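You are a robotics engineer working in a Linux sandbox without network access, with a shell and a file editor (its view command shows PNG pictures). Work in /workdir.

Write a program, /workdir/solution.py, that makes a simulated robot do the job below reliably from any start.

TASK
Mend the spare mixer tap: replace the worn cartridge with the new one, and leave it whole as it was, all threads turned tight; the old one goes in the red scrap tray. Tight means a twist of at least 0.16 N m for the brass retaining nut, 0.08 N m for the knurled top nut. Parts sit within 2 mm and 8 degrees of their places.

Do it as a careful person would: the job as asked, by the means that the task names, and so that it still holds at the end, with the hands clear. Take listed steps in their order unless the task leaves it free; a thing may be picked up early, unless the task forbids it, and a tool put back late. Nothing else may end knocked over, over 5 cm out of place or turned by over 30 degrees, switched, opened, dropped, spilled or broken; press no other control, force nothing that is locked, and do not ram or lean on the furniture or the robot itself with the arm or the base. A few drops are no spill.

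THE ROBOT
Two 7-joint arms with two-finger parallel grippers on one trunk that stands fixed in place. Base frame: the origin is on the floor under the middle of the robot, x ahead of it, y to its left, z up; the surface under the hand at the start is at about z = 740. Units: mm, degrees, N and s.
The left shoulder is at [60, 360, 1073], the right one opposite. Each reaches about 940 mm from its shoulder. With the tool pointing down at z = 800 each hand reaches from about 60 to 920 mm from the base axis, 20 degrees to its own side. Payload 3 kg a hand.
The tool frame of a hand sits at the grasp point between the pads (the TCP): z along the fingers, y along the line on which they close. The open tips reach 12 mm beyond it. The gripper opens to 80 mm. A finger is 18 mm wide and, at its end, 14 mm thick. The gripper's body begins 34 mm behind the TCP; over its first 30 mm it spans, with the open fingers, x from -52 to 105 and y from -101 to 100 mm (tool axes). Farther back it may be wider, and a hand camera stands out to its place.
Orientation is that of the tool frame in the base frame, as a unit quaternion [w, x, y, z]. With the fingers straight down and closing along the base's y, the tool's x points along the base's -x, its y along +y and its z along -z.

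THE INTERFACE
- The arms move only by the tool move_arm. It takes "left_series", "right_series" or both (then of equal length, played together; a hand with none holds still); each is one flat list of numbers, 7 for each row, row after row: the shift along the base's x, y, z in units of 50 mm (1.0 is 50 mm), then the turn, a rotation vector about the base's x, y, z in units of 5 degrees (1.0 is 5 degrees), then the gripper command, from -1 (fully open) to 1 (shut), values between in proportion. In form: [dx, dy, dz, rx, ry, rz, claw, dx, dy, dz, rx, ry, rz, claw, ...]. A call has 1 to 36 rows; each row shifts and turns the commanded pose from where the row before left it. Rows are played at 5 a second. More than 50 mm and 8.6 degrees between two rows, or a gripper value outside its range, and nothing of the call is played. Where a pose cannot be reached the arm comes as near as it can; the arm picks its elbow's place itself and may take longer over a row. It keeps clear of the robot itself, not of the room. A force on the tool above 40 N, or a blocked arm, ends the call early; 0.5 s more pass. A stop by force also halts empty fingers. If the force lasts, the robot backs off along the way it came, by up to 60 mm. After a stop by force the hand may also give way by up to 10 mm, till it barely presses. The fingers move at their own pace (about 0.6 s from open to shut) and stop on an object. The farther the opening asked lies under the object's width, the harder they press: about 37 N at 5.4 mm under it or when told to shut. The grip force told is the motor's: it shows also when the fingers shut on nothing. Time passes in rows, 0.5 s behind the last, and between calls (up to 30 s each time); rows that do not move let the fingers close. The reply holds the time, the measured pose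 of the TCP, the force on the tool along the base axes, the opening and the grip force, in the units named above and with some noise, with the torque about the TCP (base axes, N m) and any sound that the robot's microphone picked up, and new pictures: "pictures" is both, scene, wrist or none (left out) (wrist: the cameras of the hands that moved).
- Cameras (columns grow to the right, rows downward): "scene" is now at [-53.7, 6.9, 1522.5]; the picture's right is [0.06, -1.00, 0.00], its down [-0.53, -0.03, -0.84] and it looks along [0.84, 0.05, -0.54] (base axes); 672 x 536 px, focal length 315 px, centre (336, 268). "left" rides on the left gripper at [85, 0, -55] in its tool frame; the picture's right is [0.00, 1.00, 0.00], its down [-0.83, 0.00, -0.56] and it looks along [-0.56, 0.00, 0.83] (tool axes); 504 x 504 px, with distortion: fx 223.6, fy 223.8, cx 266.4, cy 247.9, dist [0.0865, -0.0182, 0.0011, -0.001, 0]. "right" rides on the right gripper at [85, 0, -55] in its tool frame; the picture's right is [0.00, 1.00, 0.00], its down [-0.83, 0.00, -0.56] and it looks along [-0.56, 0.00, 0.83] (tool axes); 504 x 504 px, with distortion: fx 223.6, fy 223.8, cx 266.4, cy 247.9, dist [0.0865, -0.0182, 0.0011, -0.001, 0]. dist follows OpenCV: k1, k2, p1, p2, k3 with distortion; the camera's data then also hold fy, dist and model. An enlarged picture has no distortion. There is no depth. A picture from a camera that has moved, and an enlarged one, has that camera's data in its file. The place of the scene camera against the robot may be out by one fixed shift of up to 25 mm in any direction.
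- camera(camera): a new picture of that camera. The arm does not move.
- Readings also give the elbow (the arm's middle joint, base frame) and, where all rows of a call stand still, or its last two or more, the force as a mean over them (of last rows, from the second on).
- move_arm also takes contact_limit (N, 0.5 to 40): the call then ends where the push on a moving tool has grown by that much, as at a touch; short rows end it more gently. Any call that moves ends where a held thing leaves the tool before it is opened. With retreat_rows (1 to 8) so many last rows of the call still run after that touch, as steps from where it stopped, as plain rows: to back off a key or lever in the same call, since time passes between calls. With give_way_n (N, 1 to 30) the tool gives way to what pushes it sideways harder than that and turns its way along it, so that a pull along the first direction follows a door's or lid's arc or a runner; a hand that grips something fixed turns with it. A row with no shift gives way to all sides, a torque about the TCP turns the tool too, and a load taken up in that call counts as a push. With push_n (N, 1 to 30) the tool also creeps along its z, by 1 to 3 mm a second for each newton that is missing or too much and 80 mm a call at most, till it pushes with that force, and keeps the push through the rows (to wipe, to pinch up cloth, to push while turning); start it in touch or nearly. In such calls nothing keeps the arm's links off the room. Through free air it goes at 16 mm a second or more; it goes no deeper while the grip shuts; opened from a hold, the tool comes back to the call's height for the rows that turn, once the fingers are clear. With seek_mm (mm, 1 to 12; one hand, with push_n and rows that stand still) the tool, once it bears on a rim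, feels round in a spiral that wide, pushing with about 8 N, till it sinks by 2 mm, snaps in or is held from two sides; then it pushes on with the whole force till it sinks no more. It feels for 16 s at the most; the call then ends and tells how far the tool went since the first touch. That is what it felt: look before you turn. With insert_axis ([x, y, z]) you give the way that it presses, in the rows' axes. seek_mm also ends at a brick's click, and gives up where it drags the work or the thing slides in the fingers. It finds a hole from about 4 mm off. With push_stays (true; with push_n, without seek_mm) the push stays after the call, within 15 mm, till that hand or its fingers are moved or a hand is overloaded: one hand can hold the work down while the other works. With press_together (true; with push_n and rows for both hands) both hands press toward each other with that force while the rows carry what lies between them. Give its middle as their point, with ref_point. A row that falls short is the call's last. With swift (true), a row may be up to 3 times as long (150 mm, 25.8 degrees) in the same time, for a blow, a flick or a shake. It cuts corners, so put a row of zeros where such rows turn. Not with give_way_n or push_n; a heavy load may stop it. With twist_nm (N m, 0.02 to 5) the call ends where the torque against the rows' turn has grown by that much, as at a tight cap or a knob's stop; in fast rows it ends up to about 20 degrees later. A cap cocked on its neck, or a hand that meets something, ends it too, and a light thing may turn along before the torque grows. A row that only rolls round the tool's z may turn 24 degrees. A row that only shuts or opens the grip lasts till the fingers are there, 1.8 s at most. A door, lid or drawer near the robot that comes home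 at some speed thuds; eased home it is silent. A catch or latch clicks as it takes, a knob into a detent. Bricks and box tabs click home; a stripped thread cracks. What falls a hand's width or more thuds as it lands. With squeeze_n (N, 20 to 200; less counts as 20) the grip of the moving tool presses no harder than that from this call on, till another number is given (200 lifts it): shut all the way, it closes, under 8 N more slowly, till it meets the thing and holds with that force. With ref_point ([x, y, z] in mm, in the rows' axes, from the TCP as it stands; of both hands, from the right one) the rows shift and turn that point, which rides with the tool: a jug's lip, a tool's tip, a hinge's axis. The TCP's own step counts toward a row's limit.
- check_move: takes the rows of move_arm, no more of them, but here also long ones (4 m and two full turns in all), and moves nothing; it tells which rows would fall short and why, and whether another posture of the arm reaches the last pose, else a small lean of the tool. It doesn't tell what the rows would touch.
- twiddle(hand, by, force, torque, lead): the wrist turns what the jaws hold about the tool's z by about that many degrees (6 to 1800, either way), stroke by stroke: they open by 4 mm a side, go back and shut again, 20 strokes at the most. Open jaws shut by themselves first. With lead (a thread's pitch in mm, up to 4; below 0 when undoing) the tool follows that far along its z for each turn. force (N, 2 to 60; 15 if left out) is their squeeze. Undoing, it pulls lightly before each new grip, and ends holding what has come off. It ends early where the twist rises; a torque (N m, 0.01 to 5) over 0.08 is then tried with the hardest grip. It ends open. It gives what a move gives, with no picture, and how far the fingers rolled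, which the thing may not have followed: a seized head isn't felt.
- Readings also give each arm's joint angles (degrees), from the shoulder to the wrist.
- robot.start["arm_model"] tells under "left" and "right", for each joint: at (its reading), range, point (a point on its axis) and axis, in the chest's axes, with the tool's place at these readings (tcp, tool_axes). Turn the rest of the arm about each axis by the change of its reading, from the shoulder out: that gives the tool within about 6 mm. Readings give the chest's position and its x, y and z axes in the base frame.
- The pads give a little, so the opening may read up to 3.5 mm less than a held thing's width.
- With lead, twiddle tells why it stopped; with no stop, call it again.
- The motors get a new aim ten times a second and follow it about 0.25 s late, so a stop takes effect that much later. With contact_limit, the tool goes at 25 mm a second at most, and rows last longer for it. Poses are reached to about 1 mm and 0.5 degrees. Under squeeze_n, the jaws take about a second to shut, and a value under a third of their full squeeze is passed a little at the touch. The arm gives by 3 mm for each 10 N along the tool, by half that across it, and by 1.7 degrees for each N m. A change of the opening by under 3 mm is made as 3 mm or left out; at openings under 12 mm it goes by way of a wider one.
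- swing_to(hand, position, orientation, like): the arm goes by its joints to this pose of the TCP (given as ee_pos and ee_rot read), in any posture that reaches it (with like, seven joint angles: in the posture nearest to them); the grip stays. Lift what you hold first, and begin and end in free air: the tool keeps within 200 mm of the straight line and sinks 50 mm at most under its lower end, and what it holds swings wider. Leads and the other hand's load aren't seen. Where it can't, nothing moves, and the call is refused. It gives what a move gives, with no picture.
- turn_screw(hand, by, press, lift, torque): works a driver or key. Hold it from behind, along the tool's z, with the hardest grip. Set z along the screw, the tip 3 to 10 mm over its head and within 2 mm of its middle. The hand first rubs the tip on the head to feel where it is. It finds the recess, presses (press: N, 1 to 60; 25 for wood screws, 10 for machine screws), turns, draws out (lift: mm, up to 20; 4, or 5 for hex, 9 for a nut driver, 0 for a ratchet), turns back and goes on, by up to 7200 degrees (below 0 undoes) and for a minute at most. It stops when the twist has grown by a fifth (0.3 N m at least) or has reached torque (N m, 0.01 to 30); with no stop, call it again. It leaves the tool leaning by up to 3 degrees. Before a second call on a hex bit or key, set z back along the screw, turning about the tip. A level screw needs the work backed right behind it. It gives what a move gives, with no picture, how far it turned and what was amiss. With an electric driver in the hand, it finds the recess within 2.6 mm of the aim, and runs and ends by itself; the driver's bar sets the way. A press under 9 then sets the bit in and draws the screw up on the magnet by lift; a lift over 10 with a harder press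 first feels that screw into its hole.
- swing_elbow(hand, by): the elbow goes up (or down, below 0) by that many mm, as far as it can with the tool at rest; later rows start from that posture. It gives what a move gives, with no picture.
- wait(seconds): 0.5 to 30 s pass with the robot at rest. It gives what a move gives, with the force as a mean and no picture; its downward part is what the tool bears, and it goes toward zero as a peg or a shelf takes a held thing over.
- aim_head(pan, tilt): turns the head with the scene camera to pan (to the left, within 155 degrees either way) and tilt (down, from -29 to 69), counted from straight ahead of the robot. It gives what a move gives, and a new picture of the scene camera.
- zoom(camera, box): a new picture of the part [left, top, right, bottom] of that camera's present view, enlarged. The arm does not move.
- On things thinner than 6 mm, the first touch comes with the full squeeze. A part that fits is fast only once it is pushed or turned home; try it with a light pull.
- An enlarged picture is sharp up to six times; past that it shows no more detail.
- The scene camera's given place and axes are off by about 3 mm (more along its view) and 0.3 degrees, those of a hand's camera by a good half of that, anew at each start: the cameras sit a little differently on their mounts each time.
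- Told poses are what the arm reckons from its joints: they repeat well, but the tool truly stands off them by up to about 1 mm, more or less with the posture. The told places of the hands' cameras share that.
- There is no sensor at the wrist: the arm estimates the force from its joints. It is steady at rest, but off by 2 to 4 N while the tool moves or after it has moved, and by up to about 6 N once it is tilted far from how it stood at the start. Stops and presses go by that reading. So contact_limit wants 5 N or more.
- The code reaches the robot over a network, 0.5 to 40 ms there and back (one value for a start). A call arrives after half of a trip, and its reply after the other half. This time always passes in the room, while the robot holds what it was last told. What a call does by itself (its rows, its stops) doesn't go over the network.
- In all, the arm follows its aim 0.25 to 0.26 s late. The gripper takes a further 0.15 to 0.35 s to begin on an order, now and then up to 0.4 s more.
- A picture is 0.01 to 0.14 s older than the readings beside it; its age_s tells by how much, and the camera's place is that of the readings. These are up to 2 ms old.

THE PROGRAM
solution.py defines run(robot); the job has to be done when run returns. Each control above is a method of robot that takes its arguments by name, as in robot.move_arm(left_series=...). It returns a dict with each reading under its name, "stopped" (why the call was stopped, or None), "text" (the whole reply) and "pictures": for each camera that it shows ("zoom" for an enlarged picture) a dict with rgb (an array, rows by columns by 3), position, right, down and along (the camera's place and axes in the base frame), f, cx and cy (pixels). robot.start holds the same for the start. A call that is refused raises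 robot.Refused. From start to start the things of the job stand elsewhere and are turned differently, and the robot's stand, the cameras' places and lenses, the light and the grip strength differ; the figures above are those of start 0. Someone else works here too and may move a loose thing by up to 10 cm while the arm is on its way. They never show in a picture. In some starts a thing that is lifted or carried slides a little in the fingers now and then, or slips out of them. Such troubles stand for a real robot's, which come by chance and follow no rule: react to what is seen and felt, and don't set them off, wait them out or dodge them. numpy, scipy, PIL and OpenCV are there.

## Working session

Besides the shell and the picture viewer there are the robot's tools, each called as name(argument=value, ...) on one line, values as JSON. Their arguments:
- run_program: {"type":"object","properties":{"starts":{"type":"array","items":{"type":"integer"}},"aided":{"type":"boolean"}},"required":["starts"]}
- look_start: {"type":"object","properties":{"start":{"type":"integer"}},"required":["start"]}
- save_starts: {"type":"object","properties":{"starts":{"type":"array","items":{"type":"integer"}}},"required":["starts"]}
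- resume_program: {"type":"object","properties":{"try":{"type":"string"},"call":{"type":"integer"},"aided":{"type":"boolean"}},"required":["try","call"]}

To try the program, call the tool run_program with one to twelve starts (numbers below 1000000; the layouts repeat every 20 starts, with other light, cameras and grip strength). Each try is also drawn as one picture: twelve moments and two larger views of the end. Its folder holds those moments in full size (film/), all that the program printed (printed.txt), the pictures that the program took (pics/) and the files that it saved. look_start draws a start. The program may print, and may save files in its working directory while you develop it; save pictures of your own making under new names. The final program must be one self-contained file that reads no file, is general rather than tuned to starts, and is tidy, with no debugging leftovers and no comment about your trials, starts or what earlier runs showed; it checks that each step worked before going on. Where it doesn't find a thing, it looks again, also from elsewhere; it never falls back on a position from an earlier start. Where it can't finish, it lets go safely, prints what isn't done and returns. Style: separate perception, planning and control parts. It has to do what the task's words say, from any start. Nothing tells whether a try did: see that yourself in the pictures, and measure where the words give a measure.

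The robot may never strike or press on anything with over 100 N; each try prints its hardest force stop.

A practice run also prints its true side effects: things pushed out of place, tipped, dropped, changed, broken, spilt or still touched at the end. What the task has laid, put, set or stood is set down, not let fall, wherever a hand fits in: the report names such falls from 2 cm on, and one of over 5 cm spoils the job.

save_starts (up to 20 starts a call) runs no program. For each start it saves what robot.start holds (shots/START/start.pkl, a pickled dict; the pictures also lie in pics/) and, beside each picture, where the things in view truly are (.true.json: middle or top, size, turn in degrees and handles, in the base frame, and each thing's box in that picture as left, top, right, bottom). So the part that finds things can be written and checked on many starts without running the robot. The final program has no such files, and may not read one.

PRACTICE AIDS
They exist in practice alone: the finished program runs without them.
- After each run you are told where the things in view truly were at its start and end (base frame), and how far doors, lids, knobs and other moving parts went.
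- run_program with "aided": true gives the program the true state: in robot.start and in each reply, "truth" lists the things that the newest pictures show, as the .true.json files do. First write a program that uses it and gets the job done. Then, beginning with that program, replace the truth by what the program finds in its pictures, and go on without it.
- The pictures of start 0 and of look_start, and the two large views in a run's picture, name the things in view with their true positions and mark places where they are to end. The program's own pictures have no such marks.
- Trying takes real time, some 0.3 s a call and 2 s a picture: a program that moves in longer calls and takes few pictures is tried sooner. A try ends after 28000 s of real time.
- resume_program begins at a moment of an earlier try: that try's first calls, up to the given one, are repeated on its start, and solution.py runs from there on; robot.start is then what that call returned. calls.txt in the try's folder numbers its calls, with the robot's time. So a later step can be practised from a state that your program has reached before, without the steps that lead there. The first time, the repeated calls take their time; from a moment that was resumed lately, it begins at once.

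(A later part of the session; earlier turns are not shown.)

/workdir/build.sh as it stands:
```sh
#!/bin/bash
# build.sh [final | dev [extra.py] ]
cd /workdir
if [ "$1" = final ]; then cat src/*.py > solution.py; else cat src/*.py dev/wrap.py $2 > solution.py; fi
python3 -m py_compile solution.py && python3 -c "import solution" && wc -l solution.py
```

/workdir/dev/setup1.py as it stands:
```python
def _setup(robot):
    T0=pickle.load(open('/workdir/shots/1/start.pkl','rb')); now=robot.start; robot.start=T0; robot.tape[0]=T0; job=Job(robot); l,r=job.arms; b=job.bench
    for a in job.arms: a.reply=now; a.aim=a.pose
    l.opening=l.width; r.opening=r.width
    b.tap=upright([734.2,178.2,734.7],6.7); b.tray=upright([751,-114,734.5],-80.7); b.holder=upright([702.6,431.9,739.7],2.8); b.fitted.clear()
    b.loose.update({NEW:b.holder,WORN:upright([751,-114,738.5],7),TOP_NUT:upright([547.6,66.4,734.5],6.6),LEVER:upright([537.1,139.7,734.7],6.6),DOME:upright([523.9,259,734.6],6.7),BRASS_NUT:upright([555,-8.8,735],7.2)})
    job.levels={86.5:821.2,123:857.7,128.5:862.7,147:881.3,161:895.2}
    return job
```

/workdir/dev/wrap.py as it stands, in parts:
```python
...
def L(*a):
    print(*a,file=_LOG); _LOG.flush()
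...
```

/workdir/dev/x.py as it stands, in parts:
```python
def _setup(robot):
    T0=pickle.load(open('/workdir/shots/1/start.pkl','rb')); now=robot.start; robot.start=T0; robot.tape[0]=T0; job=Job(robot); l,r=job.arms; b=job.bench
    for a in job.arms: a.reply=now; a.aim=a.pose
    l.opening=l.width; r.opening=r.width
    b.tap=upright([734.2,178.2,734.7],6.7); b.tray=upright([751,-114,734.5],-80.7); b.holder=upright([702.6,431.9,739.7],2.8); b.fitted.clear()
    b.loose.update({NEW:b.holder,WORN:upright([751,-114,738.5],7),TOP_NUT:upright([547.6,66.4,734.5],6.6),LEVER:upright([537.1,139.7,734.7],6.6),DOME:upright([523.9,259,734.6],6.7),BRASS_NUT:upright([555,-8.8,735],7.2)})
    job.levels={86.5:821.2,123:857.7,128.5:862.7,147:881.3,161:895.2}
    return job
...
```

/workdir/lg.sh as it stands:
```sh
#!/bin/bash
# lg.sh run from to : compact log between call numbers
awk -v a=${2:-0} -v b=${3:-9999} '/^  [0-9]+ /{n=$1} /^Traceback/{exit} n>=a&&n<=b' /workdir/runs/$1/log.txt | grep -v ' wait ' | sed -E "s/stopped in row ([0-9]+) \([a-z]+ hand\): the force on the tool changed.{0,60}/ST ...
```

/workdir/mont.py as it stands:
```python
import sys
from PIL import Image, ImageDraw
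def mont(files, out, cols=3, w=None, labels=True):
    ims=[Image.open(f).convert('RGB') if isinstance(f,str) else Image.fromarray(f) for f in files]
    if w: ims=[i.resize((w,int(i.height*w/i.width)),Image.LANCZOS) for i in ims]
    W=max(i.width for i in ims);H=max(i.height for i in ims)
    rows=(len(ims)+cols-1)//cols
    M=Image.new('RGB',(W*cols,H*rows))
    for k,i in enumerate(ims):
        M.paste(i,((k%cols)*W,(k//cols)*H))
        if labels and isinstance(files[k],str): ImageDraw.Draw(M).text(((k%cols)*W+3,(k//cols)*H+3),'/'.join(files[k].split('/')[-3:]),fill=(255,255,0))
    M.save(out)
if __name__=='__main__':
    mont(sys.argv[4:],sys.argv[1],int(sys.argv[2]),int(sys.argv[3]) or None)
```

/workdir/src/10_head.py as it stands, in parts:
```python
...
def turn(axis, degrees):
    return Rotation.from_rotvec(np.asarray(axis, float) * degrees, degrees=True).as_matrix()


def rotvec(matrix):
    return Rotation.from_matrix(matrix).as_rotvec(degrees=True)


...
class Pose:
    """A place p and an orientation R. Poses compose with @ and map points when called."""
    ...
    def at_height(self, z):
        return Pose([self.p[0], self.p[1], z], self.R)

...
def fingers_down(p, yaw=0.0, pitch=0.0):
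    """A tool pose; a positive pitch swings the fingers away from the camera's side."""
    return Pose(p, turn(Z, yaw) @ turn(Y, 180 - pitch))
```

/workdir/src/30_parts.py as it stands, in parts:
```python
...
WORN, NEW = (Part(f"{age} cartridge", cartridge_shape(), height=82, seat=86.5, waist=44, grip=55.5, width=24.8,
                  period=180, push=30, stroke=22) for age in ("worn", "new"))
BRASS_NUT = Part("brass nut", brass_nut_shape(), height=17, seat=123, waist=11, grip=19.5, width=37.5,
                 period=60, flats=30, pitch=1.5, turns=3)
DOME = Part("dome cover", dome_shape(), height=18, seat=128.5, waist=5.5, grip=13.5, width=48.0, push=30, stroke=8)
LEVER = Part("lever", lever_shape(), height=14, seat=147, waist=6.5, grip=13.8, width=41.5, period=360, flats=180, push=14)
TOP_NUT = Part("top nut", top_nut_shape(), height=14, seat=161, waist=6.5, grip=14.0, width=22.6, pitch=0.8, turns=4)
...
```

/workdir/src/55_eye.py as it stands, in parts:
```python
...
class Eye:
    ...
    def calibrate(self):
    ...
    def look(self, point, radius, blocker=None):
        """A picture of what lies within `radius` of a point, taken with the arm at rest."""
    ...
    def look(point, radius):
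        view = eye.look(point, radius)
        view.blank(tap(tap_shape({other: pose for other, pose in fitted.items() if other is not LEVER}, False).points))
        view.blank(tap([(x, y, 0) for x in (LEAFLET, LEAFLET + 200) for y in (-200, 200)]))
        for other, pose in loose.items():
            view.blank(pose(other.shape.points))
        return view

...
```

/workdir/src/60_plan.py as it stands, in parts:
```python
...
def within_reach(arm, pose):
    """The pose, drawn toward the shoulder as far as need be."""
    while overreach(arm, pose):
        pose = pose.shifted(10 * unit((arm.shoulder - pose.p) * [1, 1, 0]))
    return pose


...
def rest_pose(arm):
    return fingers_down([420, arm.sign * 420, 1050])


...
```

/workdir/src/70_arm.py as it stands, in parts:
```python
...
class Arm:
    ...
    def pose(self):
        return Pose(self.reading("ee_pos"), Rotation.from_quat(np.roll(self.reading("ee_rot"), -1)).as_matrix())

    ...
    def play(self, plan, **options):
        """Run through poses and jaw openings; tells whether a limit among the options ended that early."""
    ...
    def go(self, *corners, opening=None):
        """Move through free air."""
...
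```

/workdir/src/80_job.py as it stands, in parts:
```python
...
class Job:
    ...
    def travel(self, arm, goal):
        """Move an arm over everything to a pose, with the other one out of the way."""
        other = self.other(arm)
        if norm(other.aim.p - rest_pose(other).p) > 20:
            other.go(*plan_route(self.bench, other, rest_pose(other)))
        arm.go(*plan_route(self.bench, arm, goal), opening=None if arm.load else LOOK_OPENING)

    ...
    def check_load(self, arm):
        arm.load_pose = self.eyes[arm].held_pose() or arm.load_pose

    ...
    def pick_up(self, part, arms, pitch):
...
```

```bash
cd /workdir && W=190 ./lg.sh 026_start4 | grep -B5 -A30 'slipped out' | head -48; echo ...;  W=190 ./lg.sh 026_start4 | awk '/> install lever/{f=1} f' | grep -E '^[>!]|#|=' | head -70
```

```text
 46 l n7 cl: 10 t 85.2 [821.4 120.2 891.4] yaw -5.9 tilt 4.8 q7 12.6 F [0.7, 0.0, 2.0] Tz -0.18 w 61.6 g 0.0 
 47 l n1 squeeze_n: 200 t 86.8 [821.4 120.2 891.3] yaw -5.5 tilt 4.8 q7 13.0 F [1.2, 0.4, 2.2] Tz -0.16 w 41.4 g 32.4 
 48 l n19 cl: 21 t 91.2 [821.3 120. 934. ] yaw -5.5 tilt 4.8 q7 12.9 F [0.4, -0.2, 0.0] Tz -0.11 w 41.4 g 32.1 
> set_down left 
 49 l n14 t 94.5 [614.1 48.6 852.3] yaw -5.5 tilt 0.2 q7 25.4 F [-0.6, -0.8, 0.8] Tz -0.15 w 0.0 g 22.3 [heard: thud, stopped in row 11 (left hand): the held thing left the tool; the command
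! set_down left the lever slipped out of the fingers
> free_hands 
 50 l n1 t 95.4 [614.1 48.6 852.3] yaw -5.5 tilt 0.2 q7 25.4 F [-0.4, -1.0, 0.8] Tz -0.15 w 16.0 g 0.1 
 51 r n1 t 96.1 [420. -419.2 1049.5] yaw -0.0 tilt 0.2 q7 -5.8 F [0.0, 0.1, 0.0] Tz -0.31 w 80.1 g 0.0 
> hunt lever
 52 l n3 t 98.0 [614. 49.7 943.2] yaw -0.0 tilt 0.3 q7 30.2 F [1.4, 0.1, 0.2] Tz -0.11 w 65.5 g 0.1 
 #54 sweep<spot_stray score 0.65 [639.24 45.37 751.95] yaw -0.7 tilt 7.0 (480 guesses 4.9s)
 #55 spot_stray<hunt score 0.75 [639.14 45.26 729.78] yaw 179.4 tilt 0.6 (360 guesses 1.7s)
> remove lever
> remove dome cover
> take_off dome cover
 56 l n5 t 107.3 [813. 122.4 933.7] yaw -5.7 tilt 0.1 q7 12.3 F [0.0, 0.5, 0.1] Tz -0.23 w 65.5 g 0.1 
 #58 measure_stand<find_tap score 0.69 [822.96 119.84 728.55] yaw -5.9 tilt 0.0 
 #59 measure_neck<find_tap score 0.85 [823.06 119.89 728.56] yaw -5.9 tilt 0.0 
 #59 fit_part<<genexpr> score 0.90 [823.36 119.9 856.69] yaw -6.1 tilt 0.0 
 = seat dome cover [0.3 0.03 128.13] yaw -0.2 tilt 0.0 rise 0.0
 60 l n2 t 109.7 [823.5 119.8 895.3] yaw -6.1 tilt 0.3 q7 11.8 F [1.4, -0.2, -0.1] Tz -0.29 w 68.6 g 0.0 
 62 l n7 cl: 10 t 112.6 [823.2 120.1 870.1] yaw -6.1 tilt 0.3 q7 11.8 F [1.0, 0.2, 3.0] Tz -0.14 w 68.6 g 0.0 
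 63 l n1 squeeze_n: 200 t 114.2 [823.2 120.2 870.1] yaw -5.7 tilt 0.3 q7 12.1 F [1.1, 0.0, 2.0] Tz -0.16 w 48.2 g 31.5 
 64 l n23 cl: 21 t 119.3 [824. 119.5 932. ] yaw -5.7 tilt 0.4 q7 12.0 F [-0.1, -0.7, 0.7] Tz -0.26 w 48.2 g 31.8 [heard: pop]
> set_down left 
 65 l n15 t 123.5 [643.1 319.8 770.8] yaw -5.7 tilt 0.2 q7 -2.1 F [-0.2, -0.1, 0.5] Tz -0.17 w 48.2 g 31.9 
 #67 held_pose<check_load score 0.91 [642.86 320.1 758.11] yaw -6.1 tilt 0.1 
 = held dome cover [-0.1 0.09 12.59] [-0.1 -0.33 -0.4 ]
 68 l n6 cl: 10 t 126.3 [642.8 319. 744.8] yaw -5.7 tilt 0.3 q7 -2.0 F [1.0, -0.1, 2.6] Tz -0.27 w 48.2 g 32.0 
 69 l n13 cl: 7 t 128.2 [643.5 318.7 742.2] yaw -5.7 tilt 0.5 q7 -2.1 F [0.3, 0.9, 2.7] Tz -0.16 w 48.2 g 31.9 [STOPF 7
 70 l n3 t 129.5 [641. 320. 769.8] yaw -5.7 tilt 0.5 q7 -2.1 F [1.0, 0.2, 0.4] Tz -0.17 w 64.1 g 0.1 
> remove brass nut
> take_off brass nut
 71 l n11 t 133.1 [812.7 124.8 933.4] yaw -6.0 tilt 0.3 q7 11.9 F [-0.3, -1.2, 0.1] Tz -0.03 w 67.2 g 0.1 
 #73 measure_stand<find_tap score 0.76 [822.72 119.91 728.93] yaw -5.8 tilt 0.0 
--
 333 l n2 t 570.3 [615.6 51.5 769.8] yaw -135.0 tilt 0.1 q7 -86.4 F [-0.2, 0.0, 2.3] Tz -0.11 w 61.3 g 0.0 
 335 l n7 cl: 10 t 573.2 [615.3 51.8 742.7] yaw -135.0 tilt 0.2 q7 -85.6 F [2.1, 0.7, 3.5] Tz -0.16 w 61.3 g 0.0 
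 336 l n1 squeeze_n: 200 t 574.8 [615.7 51.6 743.7] yaw -135.0 tilt 0.3 q7 -85.9 F [1.0, 0.2, 1.6] Tz -0.16 w 41.4 g 32.0 
 337 l n13 cl: 15 t 578.0 [615.7 51.8 765.2] yaw -135.0 tilt 0.3 q7 -86.5 F [1.8, 0.1, -1.5] Tz -0.34 w 41.4 g 32.0 
 338 l n23 t 580.6 [675.2 74. 924. ] yaw -96.0 tilt 0.3 q7 -60.7 F [-0.1, 0.4, 2.3] Tz -0.13 w 31.4 g 0.1 [heard: thud, stopped in row 12 (left hand): the held thing left the tool; the comma
! find_tap the lever slipped out of the fingers
> free_hands 
 339 l n1 t 581.9 [675. 73.9 924. ] yaw -96.0 tilt 0.3 q7 -60.8 F [1.3, 0.1, 1.8] Tz -0.2 w 47.3 g 0.0 
 340 r n2 t 582.8 [419.3 -419. 1050.2] yaw -0.2 tilt 0.3 q7 -8.8 F [-1.3, 1.1, 1.4] Tz -0.2 w 79.8 g 0.1 
> hunt lever
 341 l n13 t 586.3 [674.7 73.8 942.4] yaw 0.1 tilt 0.1 q7 28.5 F [1.6, 1.6, 0.6] Tz -0.12 w 66.4 g 0.0 
...
> install lever
> pick_up lever 
 #318 fit_part<measure score 0.91 [639.95 45.56 729.65] yaw 178.3 tilt 0.6 
> set_down left 
 #326 held_pose<check_load score 0.86 [615.61 52.46 756.05] yaw -136.2 tilt 0.0 
 = held lever [0.24 0.1 14.05] [-0.47 -0.03 179.75]
> pick_up lever 
 #332 fit_part<measure score 0.91 [616.17 51.03 729.6 ] yaw -135.1 tilt 0.0 
! find_tap the lever slipped out of the fingers
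> free_hands 
> hunt lever
 #343 sweep<spot_stray score 0.68 [699.02 3.22 729.68] yaw 47.1 tilt 0.9 (480 guesses 5.1s)
 #344 spot_stray<hunt score 0.76 [700.04 2.84 740.12] yaw -129.0 tilt 1.7 (360 guesses 1.7s)
> install lever
> pick_up lever 
 #347 fit_part<measure score 0.69 [699.97 3.59 742.88] yaw -128.0 tilt 1.7 
> hand_over left
 #354 held_pose<check_load score 0.65 [705.27 5.18 762.08] yaw -126.3 tilt 0.6 
 = held lever [-5.53 0.01 2.63] [-171.03 -55.28 0.78]
 #359 fit_part<hand_over score 0.22 [437.57 9.6 1021.37] yaw -89.0 tilt 89.8 
 #359 fit_part<hand_over score 0.19 [442.44 6.84 1021.06] yaw -109.0 tilt 89.8 
> set_down right 
 #368 held_pose<check_load score 0.20 [614.95 53.14 752.58] yaw -100.6 tilt 0.8 
 #368 held_pose<check_load score 0.23 [608.94 46.54 757.83] yaw -107.0 tilt 3.1 
 = held lever [-0.35 -3.49 12.61] [0.18 -0.49 -145. ]
> pick_up lever 
 #374 fit_part<measure score 0.52 [614.27 54.94 730.84] yaw -98.5 tilt 0.0 
 #374 fit_part<measure score 0.57 [614.23 54.84 730.73] yaw -94.4 tilt 0.0 
 #382 measure_stand<find_tap score 0.77 [822.76 119.72 727.93] yaw -5.6 tilt 0.0 
 #383 measure_neck<find_tap score 0.65 [823.14 119.95 727.65] yaw -5.6 tilt 0.0 
 #384 held_pose<check_load score 0.42 [813.48 122.66 918.85] yaw -6.0 tilt 1.4 
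 #384 held_pose<check_load score 0.49 [812.31 122.84 919.22] yaw -6.9 tilt 5.6 
 = held lever [1.18 0.22 13.57] [-0.04 5.87 -0.83]
! install lever the lever does not go on
> free_hands 
> set_down left 
 #392 held_pose<check_load score 0.49 [614.38 50.17 755.24] yaw -7.2 tilt 0.5 
 #392 held_pose<check_load score 0.48 [614.64 50.18 755.05] yaw -7.0 tilt 0.1 
 = held lever [1.82 0.11 13.04] [-0.1 6.58 -1.81]
> install lever
> pick_up lever 
 #398 fit_part<measure score 0.53 [615.31 49.85 731.22] yaw -7.1 tilt 0.0 
 #398 fit_part<measure score 0.56 [615.9 49.79 730.89] yaw -1.1 tilt 0.0 
 #406 measure_stand<find_tap score 0.79 [822.51 119.79 728.12] yaw -5.6 tilt 0.0 
 #407 measure_neck<find_tap score 0.95 [828.13 117.73 721. ] yaw -5.6 tilt 0.0 
 #408 held_pose<check_load score 0.47 [811.11 123.67 919.57] yaw -4.9 tilt 1.6 
 #408 held_pose<check_load score 0.51 [813.68 123.59 918.9 ] yaw -5.4 tilt 5.0 
 = held lever [-0.23 0.26 13.1 ] [0.11 5.15 0.26]
! install lever the lever does not go on
> free_hands 
> set_down left 
 #416 held_pose<check_load score 0.54 [614.12 49.75 755.3 ] yaw -4.2 tilt 0.6 
 #416 held_pose<check_load score 0.41 [616. 49.74 753.73] yaw -5.0 tilt 3.6 
 = held lever [0.02 0.18 12.85] [0.16 5.69 1.35]
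> install lever
> pick_up lever 
 #422 fit_part<measure score 0.60 [614.9 49.36 731.65] yaw -4.2 tilt 0.0 
 #422 fit_part<measure score 0.56 [615.77 49.27 731.12] yaw -5.3 tilt 0.0 
 #430 measure_stand<find_tap score 0.75 [822.58 119.88 727.99] yaw -5.5 tilt 0.0 
 #431 measure_neck<find_tap score 0.92 [828.26 117.78 720.86] yaw -5.5 tilt 0.0 
 #432 held_pose<check_load score 0.39 [814.35 122.95 917.43] yaw -4.9 tilt 1.6 
 #432 held_pose<check_load score 0.49 [812.88 122.83 919.12] yaw -5.2 tilt 6.0 
 = held lever [-0.1 0.06 13.38] [-0.36 5.89 0.64]
! install lever the lever does not go on
> free_hands 
> set_down left 
 #440 held_pose<check_load score 0.53 [613.91 49.24 754.97] yaw -5.0 tilt 0.6 
 #440 held_pose<check_load score 0.48 [614.26 49.25 754.57] yaw -5.3 tilt 1.4 
 = held lever [0.56 0.05 12.73] [-0.38 5.79 0.34]
> install lever
```

```bash
cd /workdir/runs/026_start4 && ls o34[347]* o35[49]* o368* o374* o384* o407* && python3 ../../mont.py ../../tmp/m.png 4 440 o343* o344* o347* o354* $(ls o359*|head -1) $(ls o368*|head -1) $(ls o374*|head -1) $(ls o384*|head -1)
```

```text
o343_102.jpg
o344_103.jpg
o347_104.jpg
o354_105.jpg
o359_106.jpg
o359_107.jpg
o368_108.jpg
o368_109.jpg
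o374_110.jpg
o374_111.jpg
o384_114.jpg
o384_115.jpg
o407_121.jpg
```

View /workdir/tmp/m.png

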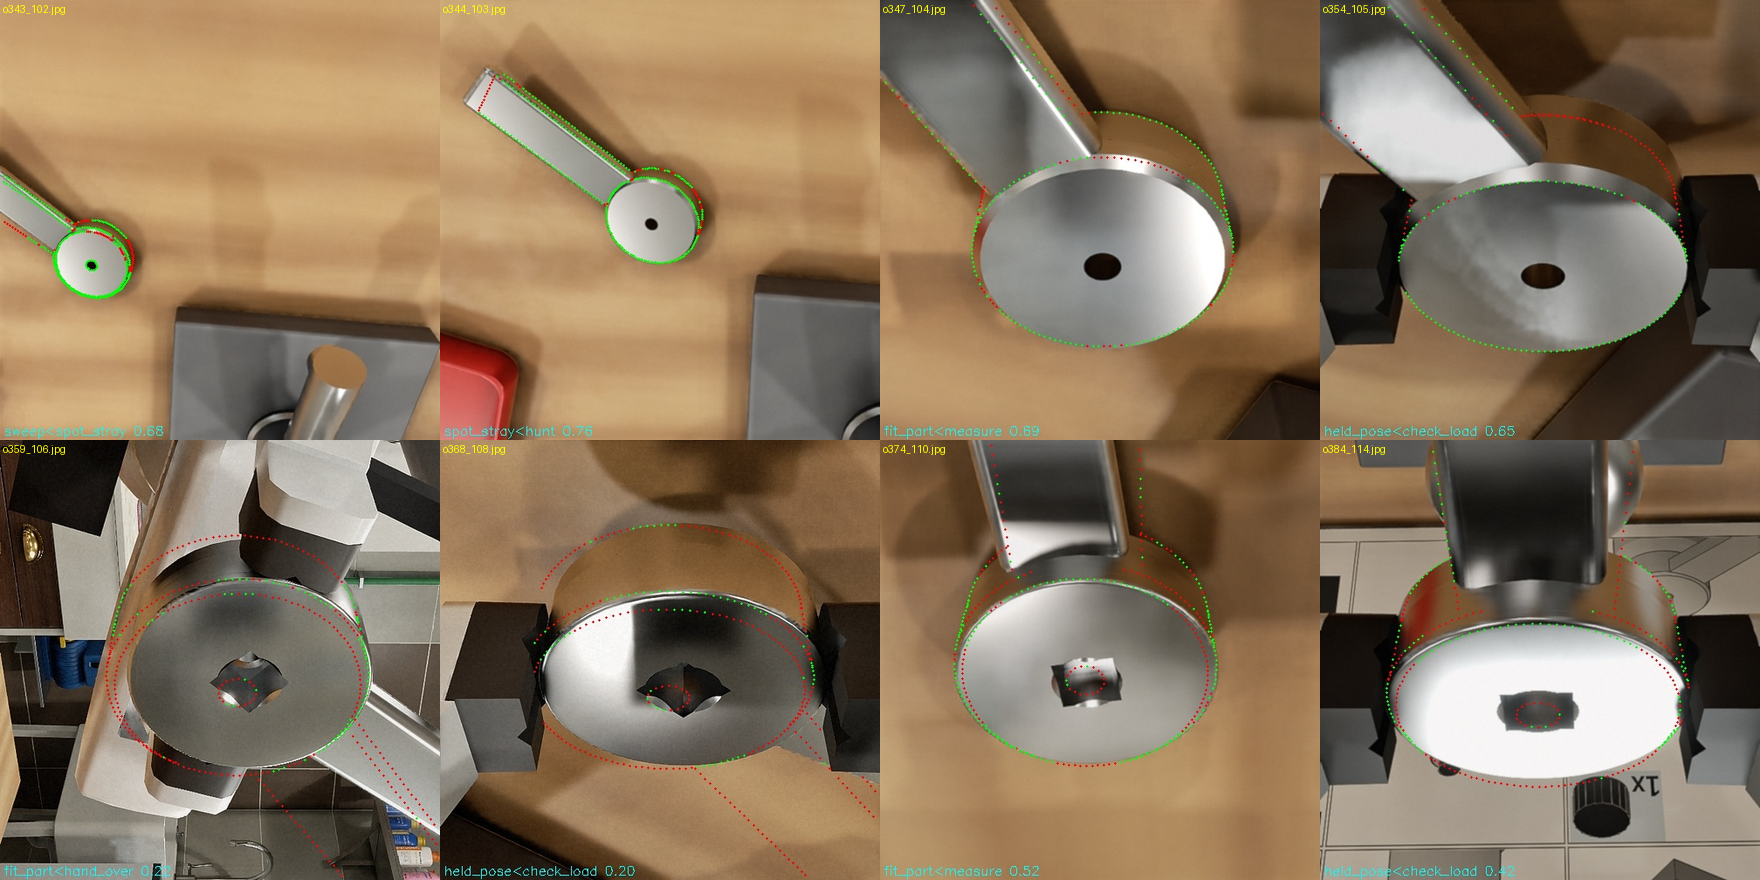

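```bash
cd /workdir/runs/ && W=150 ../lg.sh 026_start5 134 | grep -E '#|!' | head -20; python3 ../mont.py ../tmp/m.png 4 440 026_start2/o247* $(ls 026_start2/o248*|head -1) 026_start5/o124* $(ls 026_start5/o125*|head -1) 026_start5/o128* $(ls 026_start5/o13[6-9]* 026_start5/o14* 2>/dev/null | head -3)
```

```text
 #136 sweep<spot_stray score 0.35 [738.74 120.48 768.34] yaw -1.6 tilt 1.1 (144 guesses 1.6s)
 #137 spot_stray<hunt score 0.40 [730.75 118.84 782.52] yaw 7.8 tilt 89.5 
 #137 spot_stray<hunt score 0.67 [741.46 119.69 800.12] yaw 15.3 tilt 44.3 (432 guesses 1.1s)
! pick_up worn cartridge there is no room for a hand at the worn cartridge
! pick_up worn cartridge there is no room for a hand at the worn cartridge
! pick_up worn cartridge there is no room for a hand at the worn cartridge
! pick_up worn cartridge there is no room for a hand at the worn cartridge
! pick_up worn cartridge there is no room for a hand at the worn cartridge
! pick_up worn cartridge there is no room for a hand at the worn cartridge
```

View /workdir/tmp/m.png

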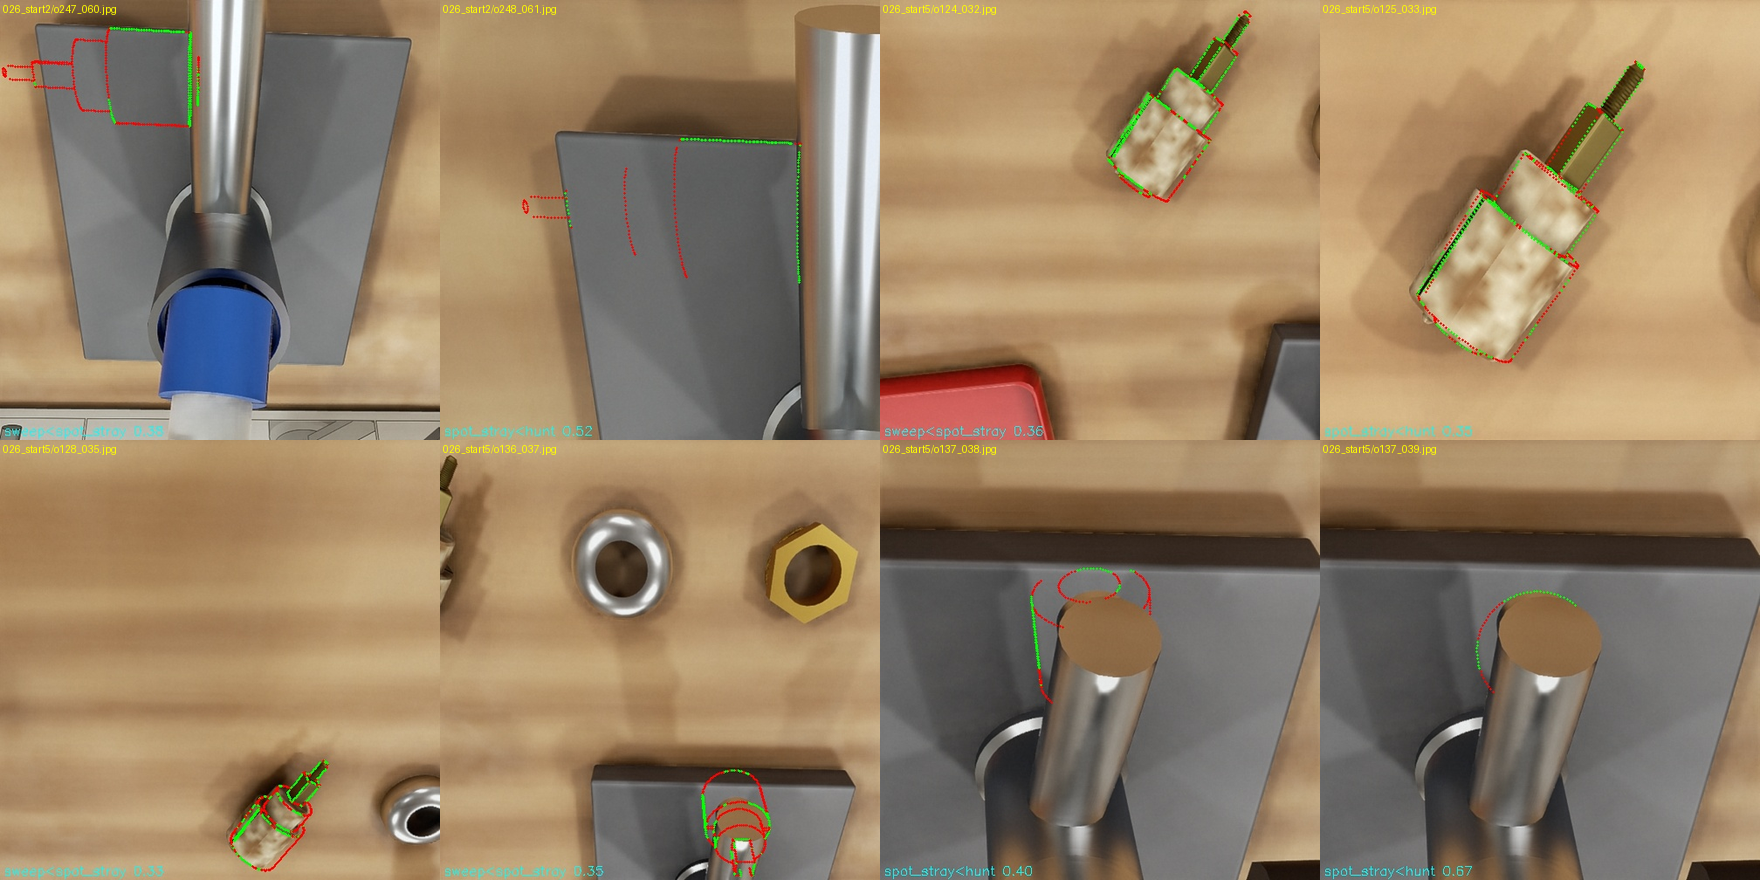

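```bash
cd /workdir && python3 - <<'E'
import pickle,cv2,numpy as np
ims=[]
for s in range(10):
    T=pickle.load(open(f'runs/026_start{s}/tape.pkl','rb'))
    im=np.asarray(T[0]['pictures']['scene']['rgb'],np.uint8)[200:536,120:520,::-1].copy(); cv2.putText(im,str(s),(5,20),0,.7,(0,255,255),2); ims.append(im)
cv2.imwrite('tmp/m.png',np.vstack([np.hstack(ims[:5]),np.hstack(ims[5:])]))
E
cat dev/tape.py dev/tune.py dev/core.py; cat dev/mock.py
```

```text
"""views of a recorded run, with the calibrated mounts"""
from tune import *
import pickle
class FakeArm(Arm):
    def __init__(s,side,reply): s.side=side; s.reply=reply; s.load=None
def views(run):
    T=pickle.load(open(f'/workdir/runs/{run}/tape.pkl','rb')); last=T[0]; V={}; mount={}
    for h in('left','right'):
        l=T[0]['pictures'][h]; mount[h]=FakeArm(h,T[0]).pose.inverse()@Pose(l['position'],np.array([l[a] for a in('right','down','along')]).T)
    for n,(name,k,r) in enumerate(T[1:],1):
        if name!='zoom':
            if 'clock' in r: last=r
            continue
        h=k['camera']; a=FakeArm(h,last); z=dict(r['pictures']['zoom']); z['rgb']=cv2.imdecode(z['rgb'],1)
        v=View(z,a.pose@mount[h],Shape()); v.hand=a.pose; v.w=a.width; v.side=h; v.truth={t['name']:t for t in r.get('truth') or []}; v.n=n; V[n]=v
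    for h in mount:
        vs=[v for v in V.values() if v.side==h]
        f=search(vs[:2],pads_shape(vs[0].w),[vs[0].hand],[7*X,7*Y,7*Z],SHIFTS,.8); m=f.pose.inverse()@vs[0].camera
        for v in vs: v.camera=v.hand@m; v.blocker=Shape().join(gripper_shape(v.w),v.hand)
    return V
from core import *
import core, builtins
from scipy.optimize import least_squares
class Tape:
    mode=None; log=[]; i=0
def taped(fn):
    def g(*a,**k):
        if Tape.mode=='play':
            Tape.i+=1; return Tape.log[Tape.i-1]
        r=fn(*a,**k)
        if Tape.mode=='rec': Tape.log.append(r)
        return r
    return g
core.round=taped(builtins.round); Shape.hides=taped(Shape.hides); View.shows=taped(View.shows)
def tune(scene,P,sig,windows=(12,8,5,3,3),show=True):
    """scene(P) -> list of (view, shape, pose); P dict of params; sig: prior sd per param (default 3)"""
    names=list(P); x0=np.array([P[n] for n in names],float); x=x0.copy()
    sd=np.array([sig.get(n,3.) for n in names])
    def proj(x):
        out=[]
        for v,s,pose in scene(dict(zip(names,x))):
            p,t=v.outline(s,pose); W=pose(p); out.append((v,v.project(W),W,t@pose.R.T))
        return out
    for w in windows:
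        Tape.mode='rec'; Tape.log=[]; base=proj(x); Tape.mode=None
        N=[v.normals(W,T) for v,uv,W,T in base]
        DW=[v.nearest_edges(uv,n,w) if len(uv) else (np.zeros(0),np.zeros(0)) for (v,uv,W,T),n in zip(base,N)]
        d=np.concatenate([a for a,b in DW]); wt=np.concatenate([b for a,b in DW]); N=np.vstack(N); uv0=np.vstack([b[1] for b in base])
        J=[]
        for k in range(len(x)):
            y=x.copy(); y[k]+=.02; Tape.mode='play'; Tape.i=0; uv=np.vstack([b[1] for b in proj(y)]); Tape.mode=None
            J.append(((uv-uv0)*N).sum(1)/.02)
        J=np.array(J).T; ww=wt/(1+(2.5*d/w)**2)*0.1
        x=x+np.linalg.solve(J.T@(J*ww[:,None])+np.diag(1/sd**2),J.T@(d*ww)-(x-x0)/sd**2)
    R=dict(zip(names,x))
    if show: print({k:builtins.round(float(v),2) for k,v in R.items()}, 'rms',np.sqrt((wt*d*d).sum()/wt.sum()).round(2),'inl',(wt*(abs(d)<1.5)).mean().round(2))
    return R
def showscene(items,out='/workdir/tmp/m.png',cols=4,scale=1,w=None):
    mont([draw(v,[(s,p)],scale) for v,s,p in items],out,cols,w)
def toolpose(v,mount=None):
    mount=mount or Pose([85.3,0.1,-54.45],np.array([[0,1,0],[-.827,0,-.5622],[-.5622,0,.827]]).T)
    return v.camera@mount.inverse()
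import glob,sys
sys.path.insert(0,'/workdir'); sys.path.insert(0,'/workdir/dev')
for f in sorted(glob.glob('/workdir/src/*.py')): exec(compile(open(f).read(),f,'exec'))
from data import *
from mont import mont
np.set_printoptions(precision=2, suppress=True, linewidth=160)
def draw(view,items,scale=1,text=''):
    im=cv2.resize(view.rgb,None,fx=scale,fy=scale,interpolation=cv2.INTER_CUBIC).copy()
    for shape,pose in items:
        p,t=view.outline(shape,pose)
        if not len(p): continue
        P=pose(p); uv=view.project(P); d,w=view.nearest_edges(uv,view.normals(P,t@pose.R.T),2)
        for (u,v),ww in zip((uv+.5)*scale-.5,w):
            cv2.circle(im,(int(round(u)),int(round(v))),1,(0,255,0) if ww>.3 else (255,0,0),-1)
    cv2.putText(im,text,(4,16),0,.5,(0,255,255),1)
    return im
"""crude offline stand-in for the robot: python3 dev/mock.py [slip: part nth-carry tilt dx dy heading]"""
import sys,os,glob,pickle,copy
os.makedirs('/workdir/tmp/mock',exist_ok=True); os.chdir('/workdir/tmp/mock'); os.system('rm -f *.jpg')
for f in sorted(glob.glob('/workdir/src/*.py'))+['/workdir/dev/wrap.py']: exec(compile(open(f).read(),f,'exec'))
class Mock:
    class Refused(Exception): pass
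    def __init__(s,tap=(734,178,734.5,6.7),slip=None):
        s.start=pickle.load(open('/workdir/shots/1/start.pkl','rb')); s.slip=slip; s.carries=0; s.t=0
        s.tap=upright(tap[:3],tap[3]); s.tray=s.tap@upright([0,-295,0],90); s.hand={}; s.w={}; s.held={}; s.q7={}; s.mount={}
        for h in('left','right'):
            s.hand[h]=Pose(s.start[h+'_ee_pos'],Rotation.from_quat(np.roll(s.start[h+'_ee_rot'],-1)).as_matrix()); s.w[h]=80; s.held[h]=None; s.q7[h]=s.start[h+'_joint angles'][-1]
            l=s.start['pictures'][h]; s.mount[h]=s.hand[h].inverse()@Pose(l['position'],np.array([l[a] for a in('right','down','along')]).T)
        s.P={p:s.tap@Pose(p.seat*Z) for p in(WORN,BRASS_NUT,DOME,LEVER,TOP_NUT)}; s.P[NEW]=s.tap@upright([0,265,5],4); s.ang={BRASS_NUT:0,TOP_NUT:0}
    def reply(s,stopped=None,**k):
        r=dict(stopped=stopped,text=stopped or '',clock=round(s.t,1),**k)
        for h,p in s.hand.items():
            r.update({h+'_ee_pos':list(p.p),h+'_ee_rot':list(np.roll(Rotation.from_matrix(p.R).as_quat(),1)),h+'_width':round(s.w[h],1),h+'_joint angles':[0]*6+[round(s.q7[h],1)],h+'_ft_force':0,h+'_torque':[0,0,0],h+'_grip_force':0})
        return r
    def wait(s,seconds): s.t+=1; return s.reply()
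    def twiddle(s,hand,by,**k):
        d=min(by,s.ang[TOP_NUT]); s.ang[TOP_NUT]-=d; s.held[hand]=None; s.w[hand]=36; s.P[TOP_NUT]=s.P[TOP_NUT].at_height(s.floor(TOP_NUT,s.P[TOP_NUT]))
        return s.reply('twist asked' if d<by else None,**{'fingers rolled':d})
    def ontap(s,q): return level_distance(q.p,s.tap.p)<3
    def floor(s,p,q):
        if s.ontap(q): return s.tap.p[2]+p.seat+s.ang.get(p,0)/360*p.pitch
        return s.tap.p[2]+(4 if level_distance(q.p,s.tray.p)<60 else 23.5 if (abs(s.tap.inverse()(q.p))[:2]<PLATE).all() else 0)
    def drop(s,p,q): s.P[p]=q.shifted((s.floor(p,q)-q(p.shape.points)[:,2].min())*Z)
    def move_arm(s,contact_limit=None,twist_nm=None,squeeze_n=None,**k):
        (key,rows),=k.items(); h=key.split('_')[0]; rows=np.reshape(rows,(-1,7)); assert 1<=len(rows)<=36; s.t+=.6
        sh=np.array([60,360 if h=='left' else -360,1073])
        for r in rows:
            a=s.hand[h]; d,w=r[:3]*50,r[3:6]*5; assert norm(d)<=50.01 and (norm(w)<8.61 or norm(np.cross(w,a.R[:,2]))<.3 and norm(w)<24.01 and norm(d)<1),(d,w)
            b=moved(a,np.r_[d,w]); s.t+=.2; az=lambda p:np.degrees(np.arctan2(*(p.p-sh)[1::-1]))
            q7=s.q7[h]-.93*w@a.R[:,2]-(az(b)-az(a))
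            if norm(b(WRIST)-sh)>810 or (b.tilt>170 and not -209<q7<125): r=s.reply(); r['text']=f'out of reach {q7:.0f}'; return r
            if b.tilt>178 and abs(b.yaw)<12 and abs(q7)<100 and norm(w)<8.6: q7=b.yaw-az(b)
            if s.held[h]:
                p,rel=s.held[h]; q=b@rel; low=q(p.shape.points)[:,2].min()-s.floor(p,q)
                if p.pitch and s.ontap(q) and (low<1.5 or s.ang[p]<360*p.turns):
                    n=min(360*p.turns,s.ang[p]+w[2])
                    if n<0 and p.period: assert twist_nm; return s.reply('torque asked')
                    if low>3 and n<360*p.turns: assert contact_limit; return s.reply('force asked')
                    s.ang[p]=max(n,0)
                    if abs(w[2])>1: q=q.at_height(s.floor(p,q)); s.held[h]=p,b.inverse()@q; low=0
                if low<-.6 and d[2]<0: return s.reply('force asked' if contact_limit else 'overload')
                s.P[p]=q
                if s.slip and p.name.startswith(s.slip[0]) and norm(d[:2])>10 and 100<level_distance(b.p,s.tap.p)<135 and s.carries>=0:
                    s.carries+=1
                    if s.carries>=s.slip[1]:
                        s.carries=-1; s.held[h]=None; s.w[h]=0; s.drop(p,Pose(s.tap([*s.slip[3:5],0]),turn(Z,s.slip[5])@turn(Y,s.slip[2]))); return s.reply('the held thing left the tool')
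            s.hand[h]=b; s.q7[h]=q7; want=(1-r[6])*40
            assert b(hand_points(s.w[h]))[:,2].min()>s.tap.p[2]-1,'hand in table'
            if s.held[h] and want>s.w[h]+1:
                p,_=s.held[h]; s.held[h]=None; q=s.P[p]
                if not any(x and x[0] is p for x in s.held.values()):
                    L('   ~ released',p.name,PS(q)); s.drop(p,upright(q.p,q.yaw) if q.tilt<40 else q)
            if not s.held[h]:
                was=s.w[h]; s.w[h]=want
                for p,q in sorted(s.P.items(),key=lambda x:x[0].width):
                    if norm(q(p.waist*Z)-b(6*Z))<9 and want<p.width<was: s.held[h]=p,b.inverse()@q; s.w[h]=p.width
        return s.reply()
    def zoom(s,camera,box):
        l=s.start['pictures'][camera]; cam=s.hand[camera]@s.mount[camera]; k=504/(box[2]-box[0])
        c=cv2.undistortPoints(np.array([[[(box[0]+box[2])/2,(box[1]+box[3])/2]]]),np.array([[l['f'],0,l['cx']],[0,l['f'],l['cy']],[0,0,1]]),np.array(l['dist'],float))[0,0]
        im=np.full((504,504,3),190,np.uint8); pic=dict(rgb=im,f=l['f']*k,cx=252-c[0]*l['f']*k,cy=252-c[1]*l['f']*k); v=View(pic,cam,Shape())
        for sh,q,col in((TRAY_SHAPE,s.tray,(200,30,30)),(NEW.shape,s.P[NEW],(60,90,230))):
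            if cam.inverse()(q(sh.points))[:,2].min()>10: cv2.fillConvexPoly(im,cv2.convexHull(v.project(q(sh.points)).astype(np.int32)),col)
        world=Shape().join(tap_shape({},True),s.tap).join(gripper_shape(s.w[camera]),s.hand[camera])
        for p,q in s.P.items(): world.join(p.shape,q)
        for sh,q in((world,Pose()),(TRAY_SHAPE,s.tray),(pads_shape(s.w[camera]),s.hand[camera])):
            P,T=v.outline(sh,q,10**6); e=1.6 if sh is TRAY_SHAPE else 1 if sh is world else .3
            for a,b in zip(v.project(q(P-T*e)),v.project(q(P+T*e))): cv2.line(im,tuple((a*16).astype(int)),tuple((b*16).astype(int)),(0,0,0),1,cv2.LINE_AA,4)
        return dict(pictures=dict(zoom=pic))
def _tensor(s):
    if s._tensor is None:
        g=cv2.GaussianBlur(s.rgb.max(2).clip(0,190).astype(np.float32),(0,0),1.2); xx,yy,xy=(cv2.Sobel(g,5,*o) for o in((2,0),(0,2),(1,1)))
        m=np.hypot(xx-yy,2*xy)+1e-6; s._tensor=np.dstack([(190-g)/35,(xx-yy)/m,2*xy/m]).astype(np.float32)
    return s._tensor
View.count=0; View.tensor=property(_tensor); turned_to_marks=lambda v,p:p
if __name__=='__main__':
    a=sys.argv[1:]; m=Mock(slip=(a[0],*map(float,a[1:])) if a else None,**({'tap':eval(os.environ['TAP'])} if 'TAP' in os.environ else {})); run(m)
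    print(m.t,m.ang.values()); [print(p.name,PS(m.tap.inverse()@q)) for p,q in m.P.items()]
```

View /workdir/tmp/m.png

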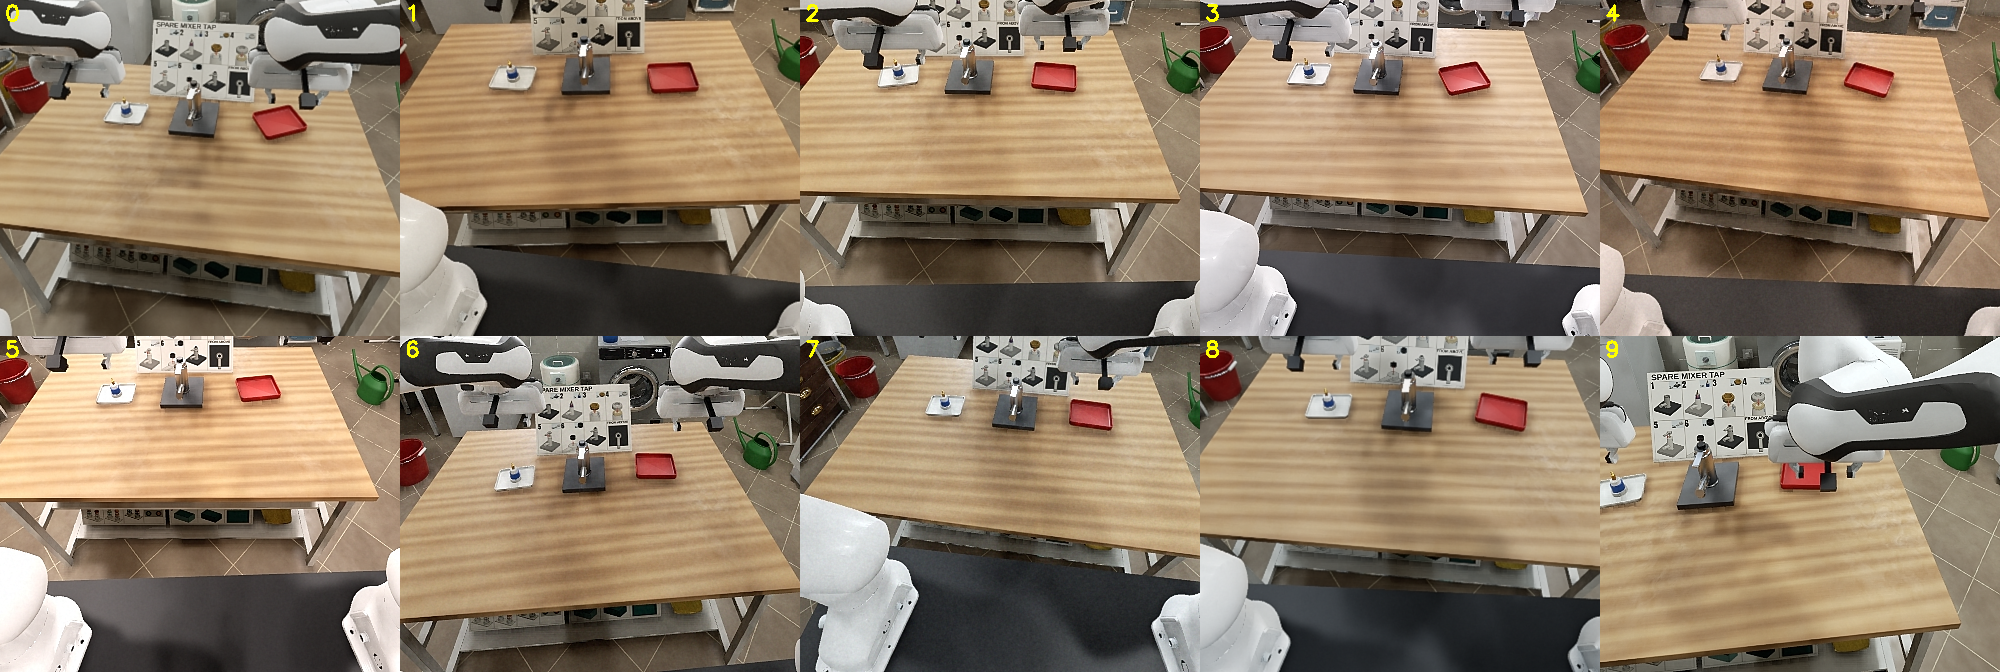

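```bash
cd /workdir && cat dev/setup1.py > dev/x.py && cat >> dev/x.py <<'E'
def _run(robot):
    job=_setup(robot); l,r=job.arms; b=job.bench
    for a in job.arms:
        a.go(rest_pose(a),opening=80); print(job.eyes[a].calibrate())
    def lookout():
        for a in job.arms: a.go(a.aim.at_height(b.table+380),within_reach(a,fingers_down(b.tap([-170,a.sign*220,380]),b.tap.yaw,-20)),opening=80)
        for a in job.arms:
            job.eyes[a].look(b.tap([-120,a.sign*220,0]),600); job.eyes[a].look(b.tap([-120,a.sign*120,0]),320); L('LOOKOUT',robot.n)
        r.go(rest_pose(r))
    lookout()
    meeting=Pose([440,0,b.table+290],turn(X,90)@turn(Y,180))
    for part,(x,y),pitch in ((BRASS_NUT,(600,-30),-135),(TOP_NUT,(620,60),-135),(LEVER,(430,60),-140),(DOME,(560,290),-135),(NEW,(670,290),-30)):
        job.pick_up(part,[l],0)
        job.travel(l,fingers_down(meeting.p,90,-90)); job.check_load(l)
        r.go(meeting@Pose(-150*Z),meeting@Pose(-(part.grip+40)*Z),opening=66)
        q=l.pose@l.load_pose; job.eyes[r].look(q(5*Z),36); L('UNDER',part.name,robot.n,[float(x) for x in q.p],[float(x) for x in rotvec(q.R)])
        r.go(meeting@Pose([-70,0,-(part.grip+60)]));job.eyes[r].look(q(5*Z),36)
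        r.go(meeting@Pose(-150*Z),rest_pose(r))
        l.go(fingers_down([x,y,b.table+(250 if pitch<-90 else 200)],90,pitch)); l.load=None; l.play([80.])
        l.go(fingers_down([x,y+50,b.table+290],90,-70),fingers_down([x,y+50,b.table+290],0,0))
    lookout()
    robot.aim_head(pan=10,tilt=45); T={t['name']:t for t in robot.tape[-1][2]['truth']}
    for e in robot.tape[-12:]: T.update({t['name']:t for t in e[2].get('truth') or []})
    L(T)
    for name in('brass retaining nut','knurled top nut','tap lever','dome cover','new cartridge'):
        if name not in T: continue
        c=np.array(T[name]['centre'])
        for yaw,dy in((0,50),(0,-50)):
            l.go(within_reach(l,fingers_down([c[0]-20,c[1]+dy,b.table+190],yaw))); job.eyes[l].look(c,80); L('TILE',name,robot.n)
E
./build.sh dev dev/x.py
```

```text
1557 solution.py
```

resume_program(try="016_start1", call=134, aided=true)

```text
start 1: the program ran to its end; ended at 283 s after 38 calls; force stops 0; side effects: none; picture: runs/027_start1/film.png
truly, at the start (base frame, mm): spare mixer tap middle [723.0, 177.0, 799.0], turned -83.0 degrees; new cartridge middle [703.0, 431.0, 781.0], turned -87.0 degrees; tap lever middle [702.0, 174.0, 892.0], turned -83.0 degrees; dome cover middle [734.0, 178.0, 872.0], turned -83.0 degrees; knurled top nut middle [734.0, 178.0, 902.0], turned -83.0 degrees; red scrap tray top [751.0, -114.0, 739.0], turned -81.0 degrees; scrap tray middle [751.0, -114.0, 747.0], turned -81.0 degrees; spares tray middle [703.0, 431.0, 744.0], turned -87.0 degrees
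truly, at the end (base frame, mm): spare mixer tap middle [734.0, 180.0, 799.0], turned -84.0 degrees; new cartridge middle [703.0, 431.0, 781.0], turned -87.0 degrees; tap lever middle [505.0, 136.0, 746.0], turned -84.0 degrees; brass retaining nut middle [754.0, -92.0, 748.0], turned -46.0 degrees; dome cover middle [524.0, 259.0, 744.0], turned -83.0 degrees; knurled top nut middle [547.0, 66.0, 742.0], turned -80.0 degrees; worn cartridge middle [744.0, -135.0, 779.0], turned -98.0 degrees; red scrap tray top [755.0, -112.0, 739.0], turned -84.0 degrees; scrap tray middle [755.0, -112.0, 747.0], turned -84.0 degrees
True
True
e 1064, in go
    self.play(plan)
    ~~~~~~~~~^^^^^^
  File "solution.py", line 1046, in play
    raise Trouble(f"the {self.side} arm was stopped: {stopped}")
<run_path>.Trouble: the left arm was stopped: stopped in row 2 (left hand): the arm was blocked; the commanded pose is now the measured one
```

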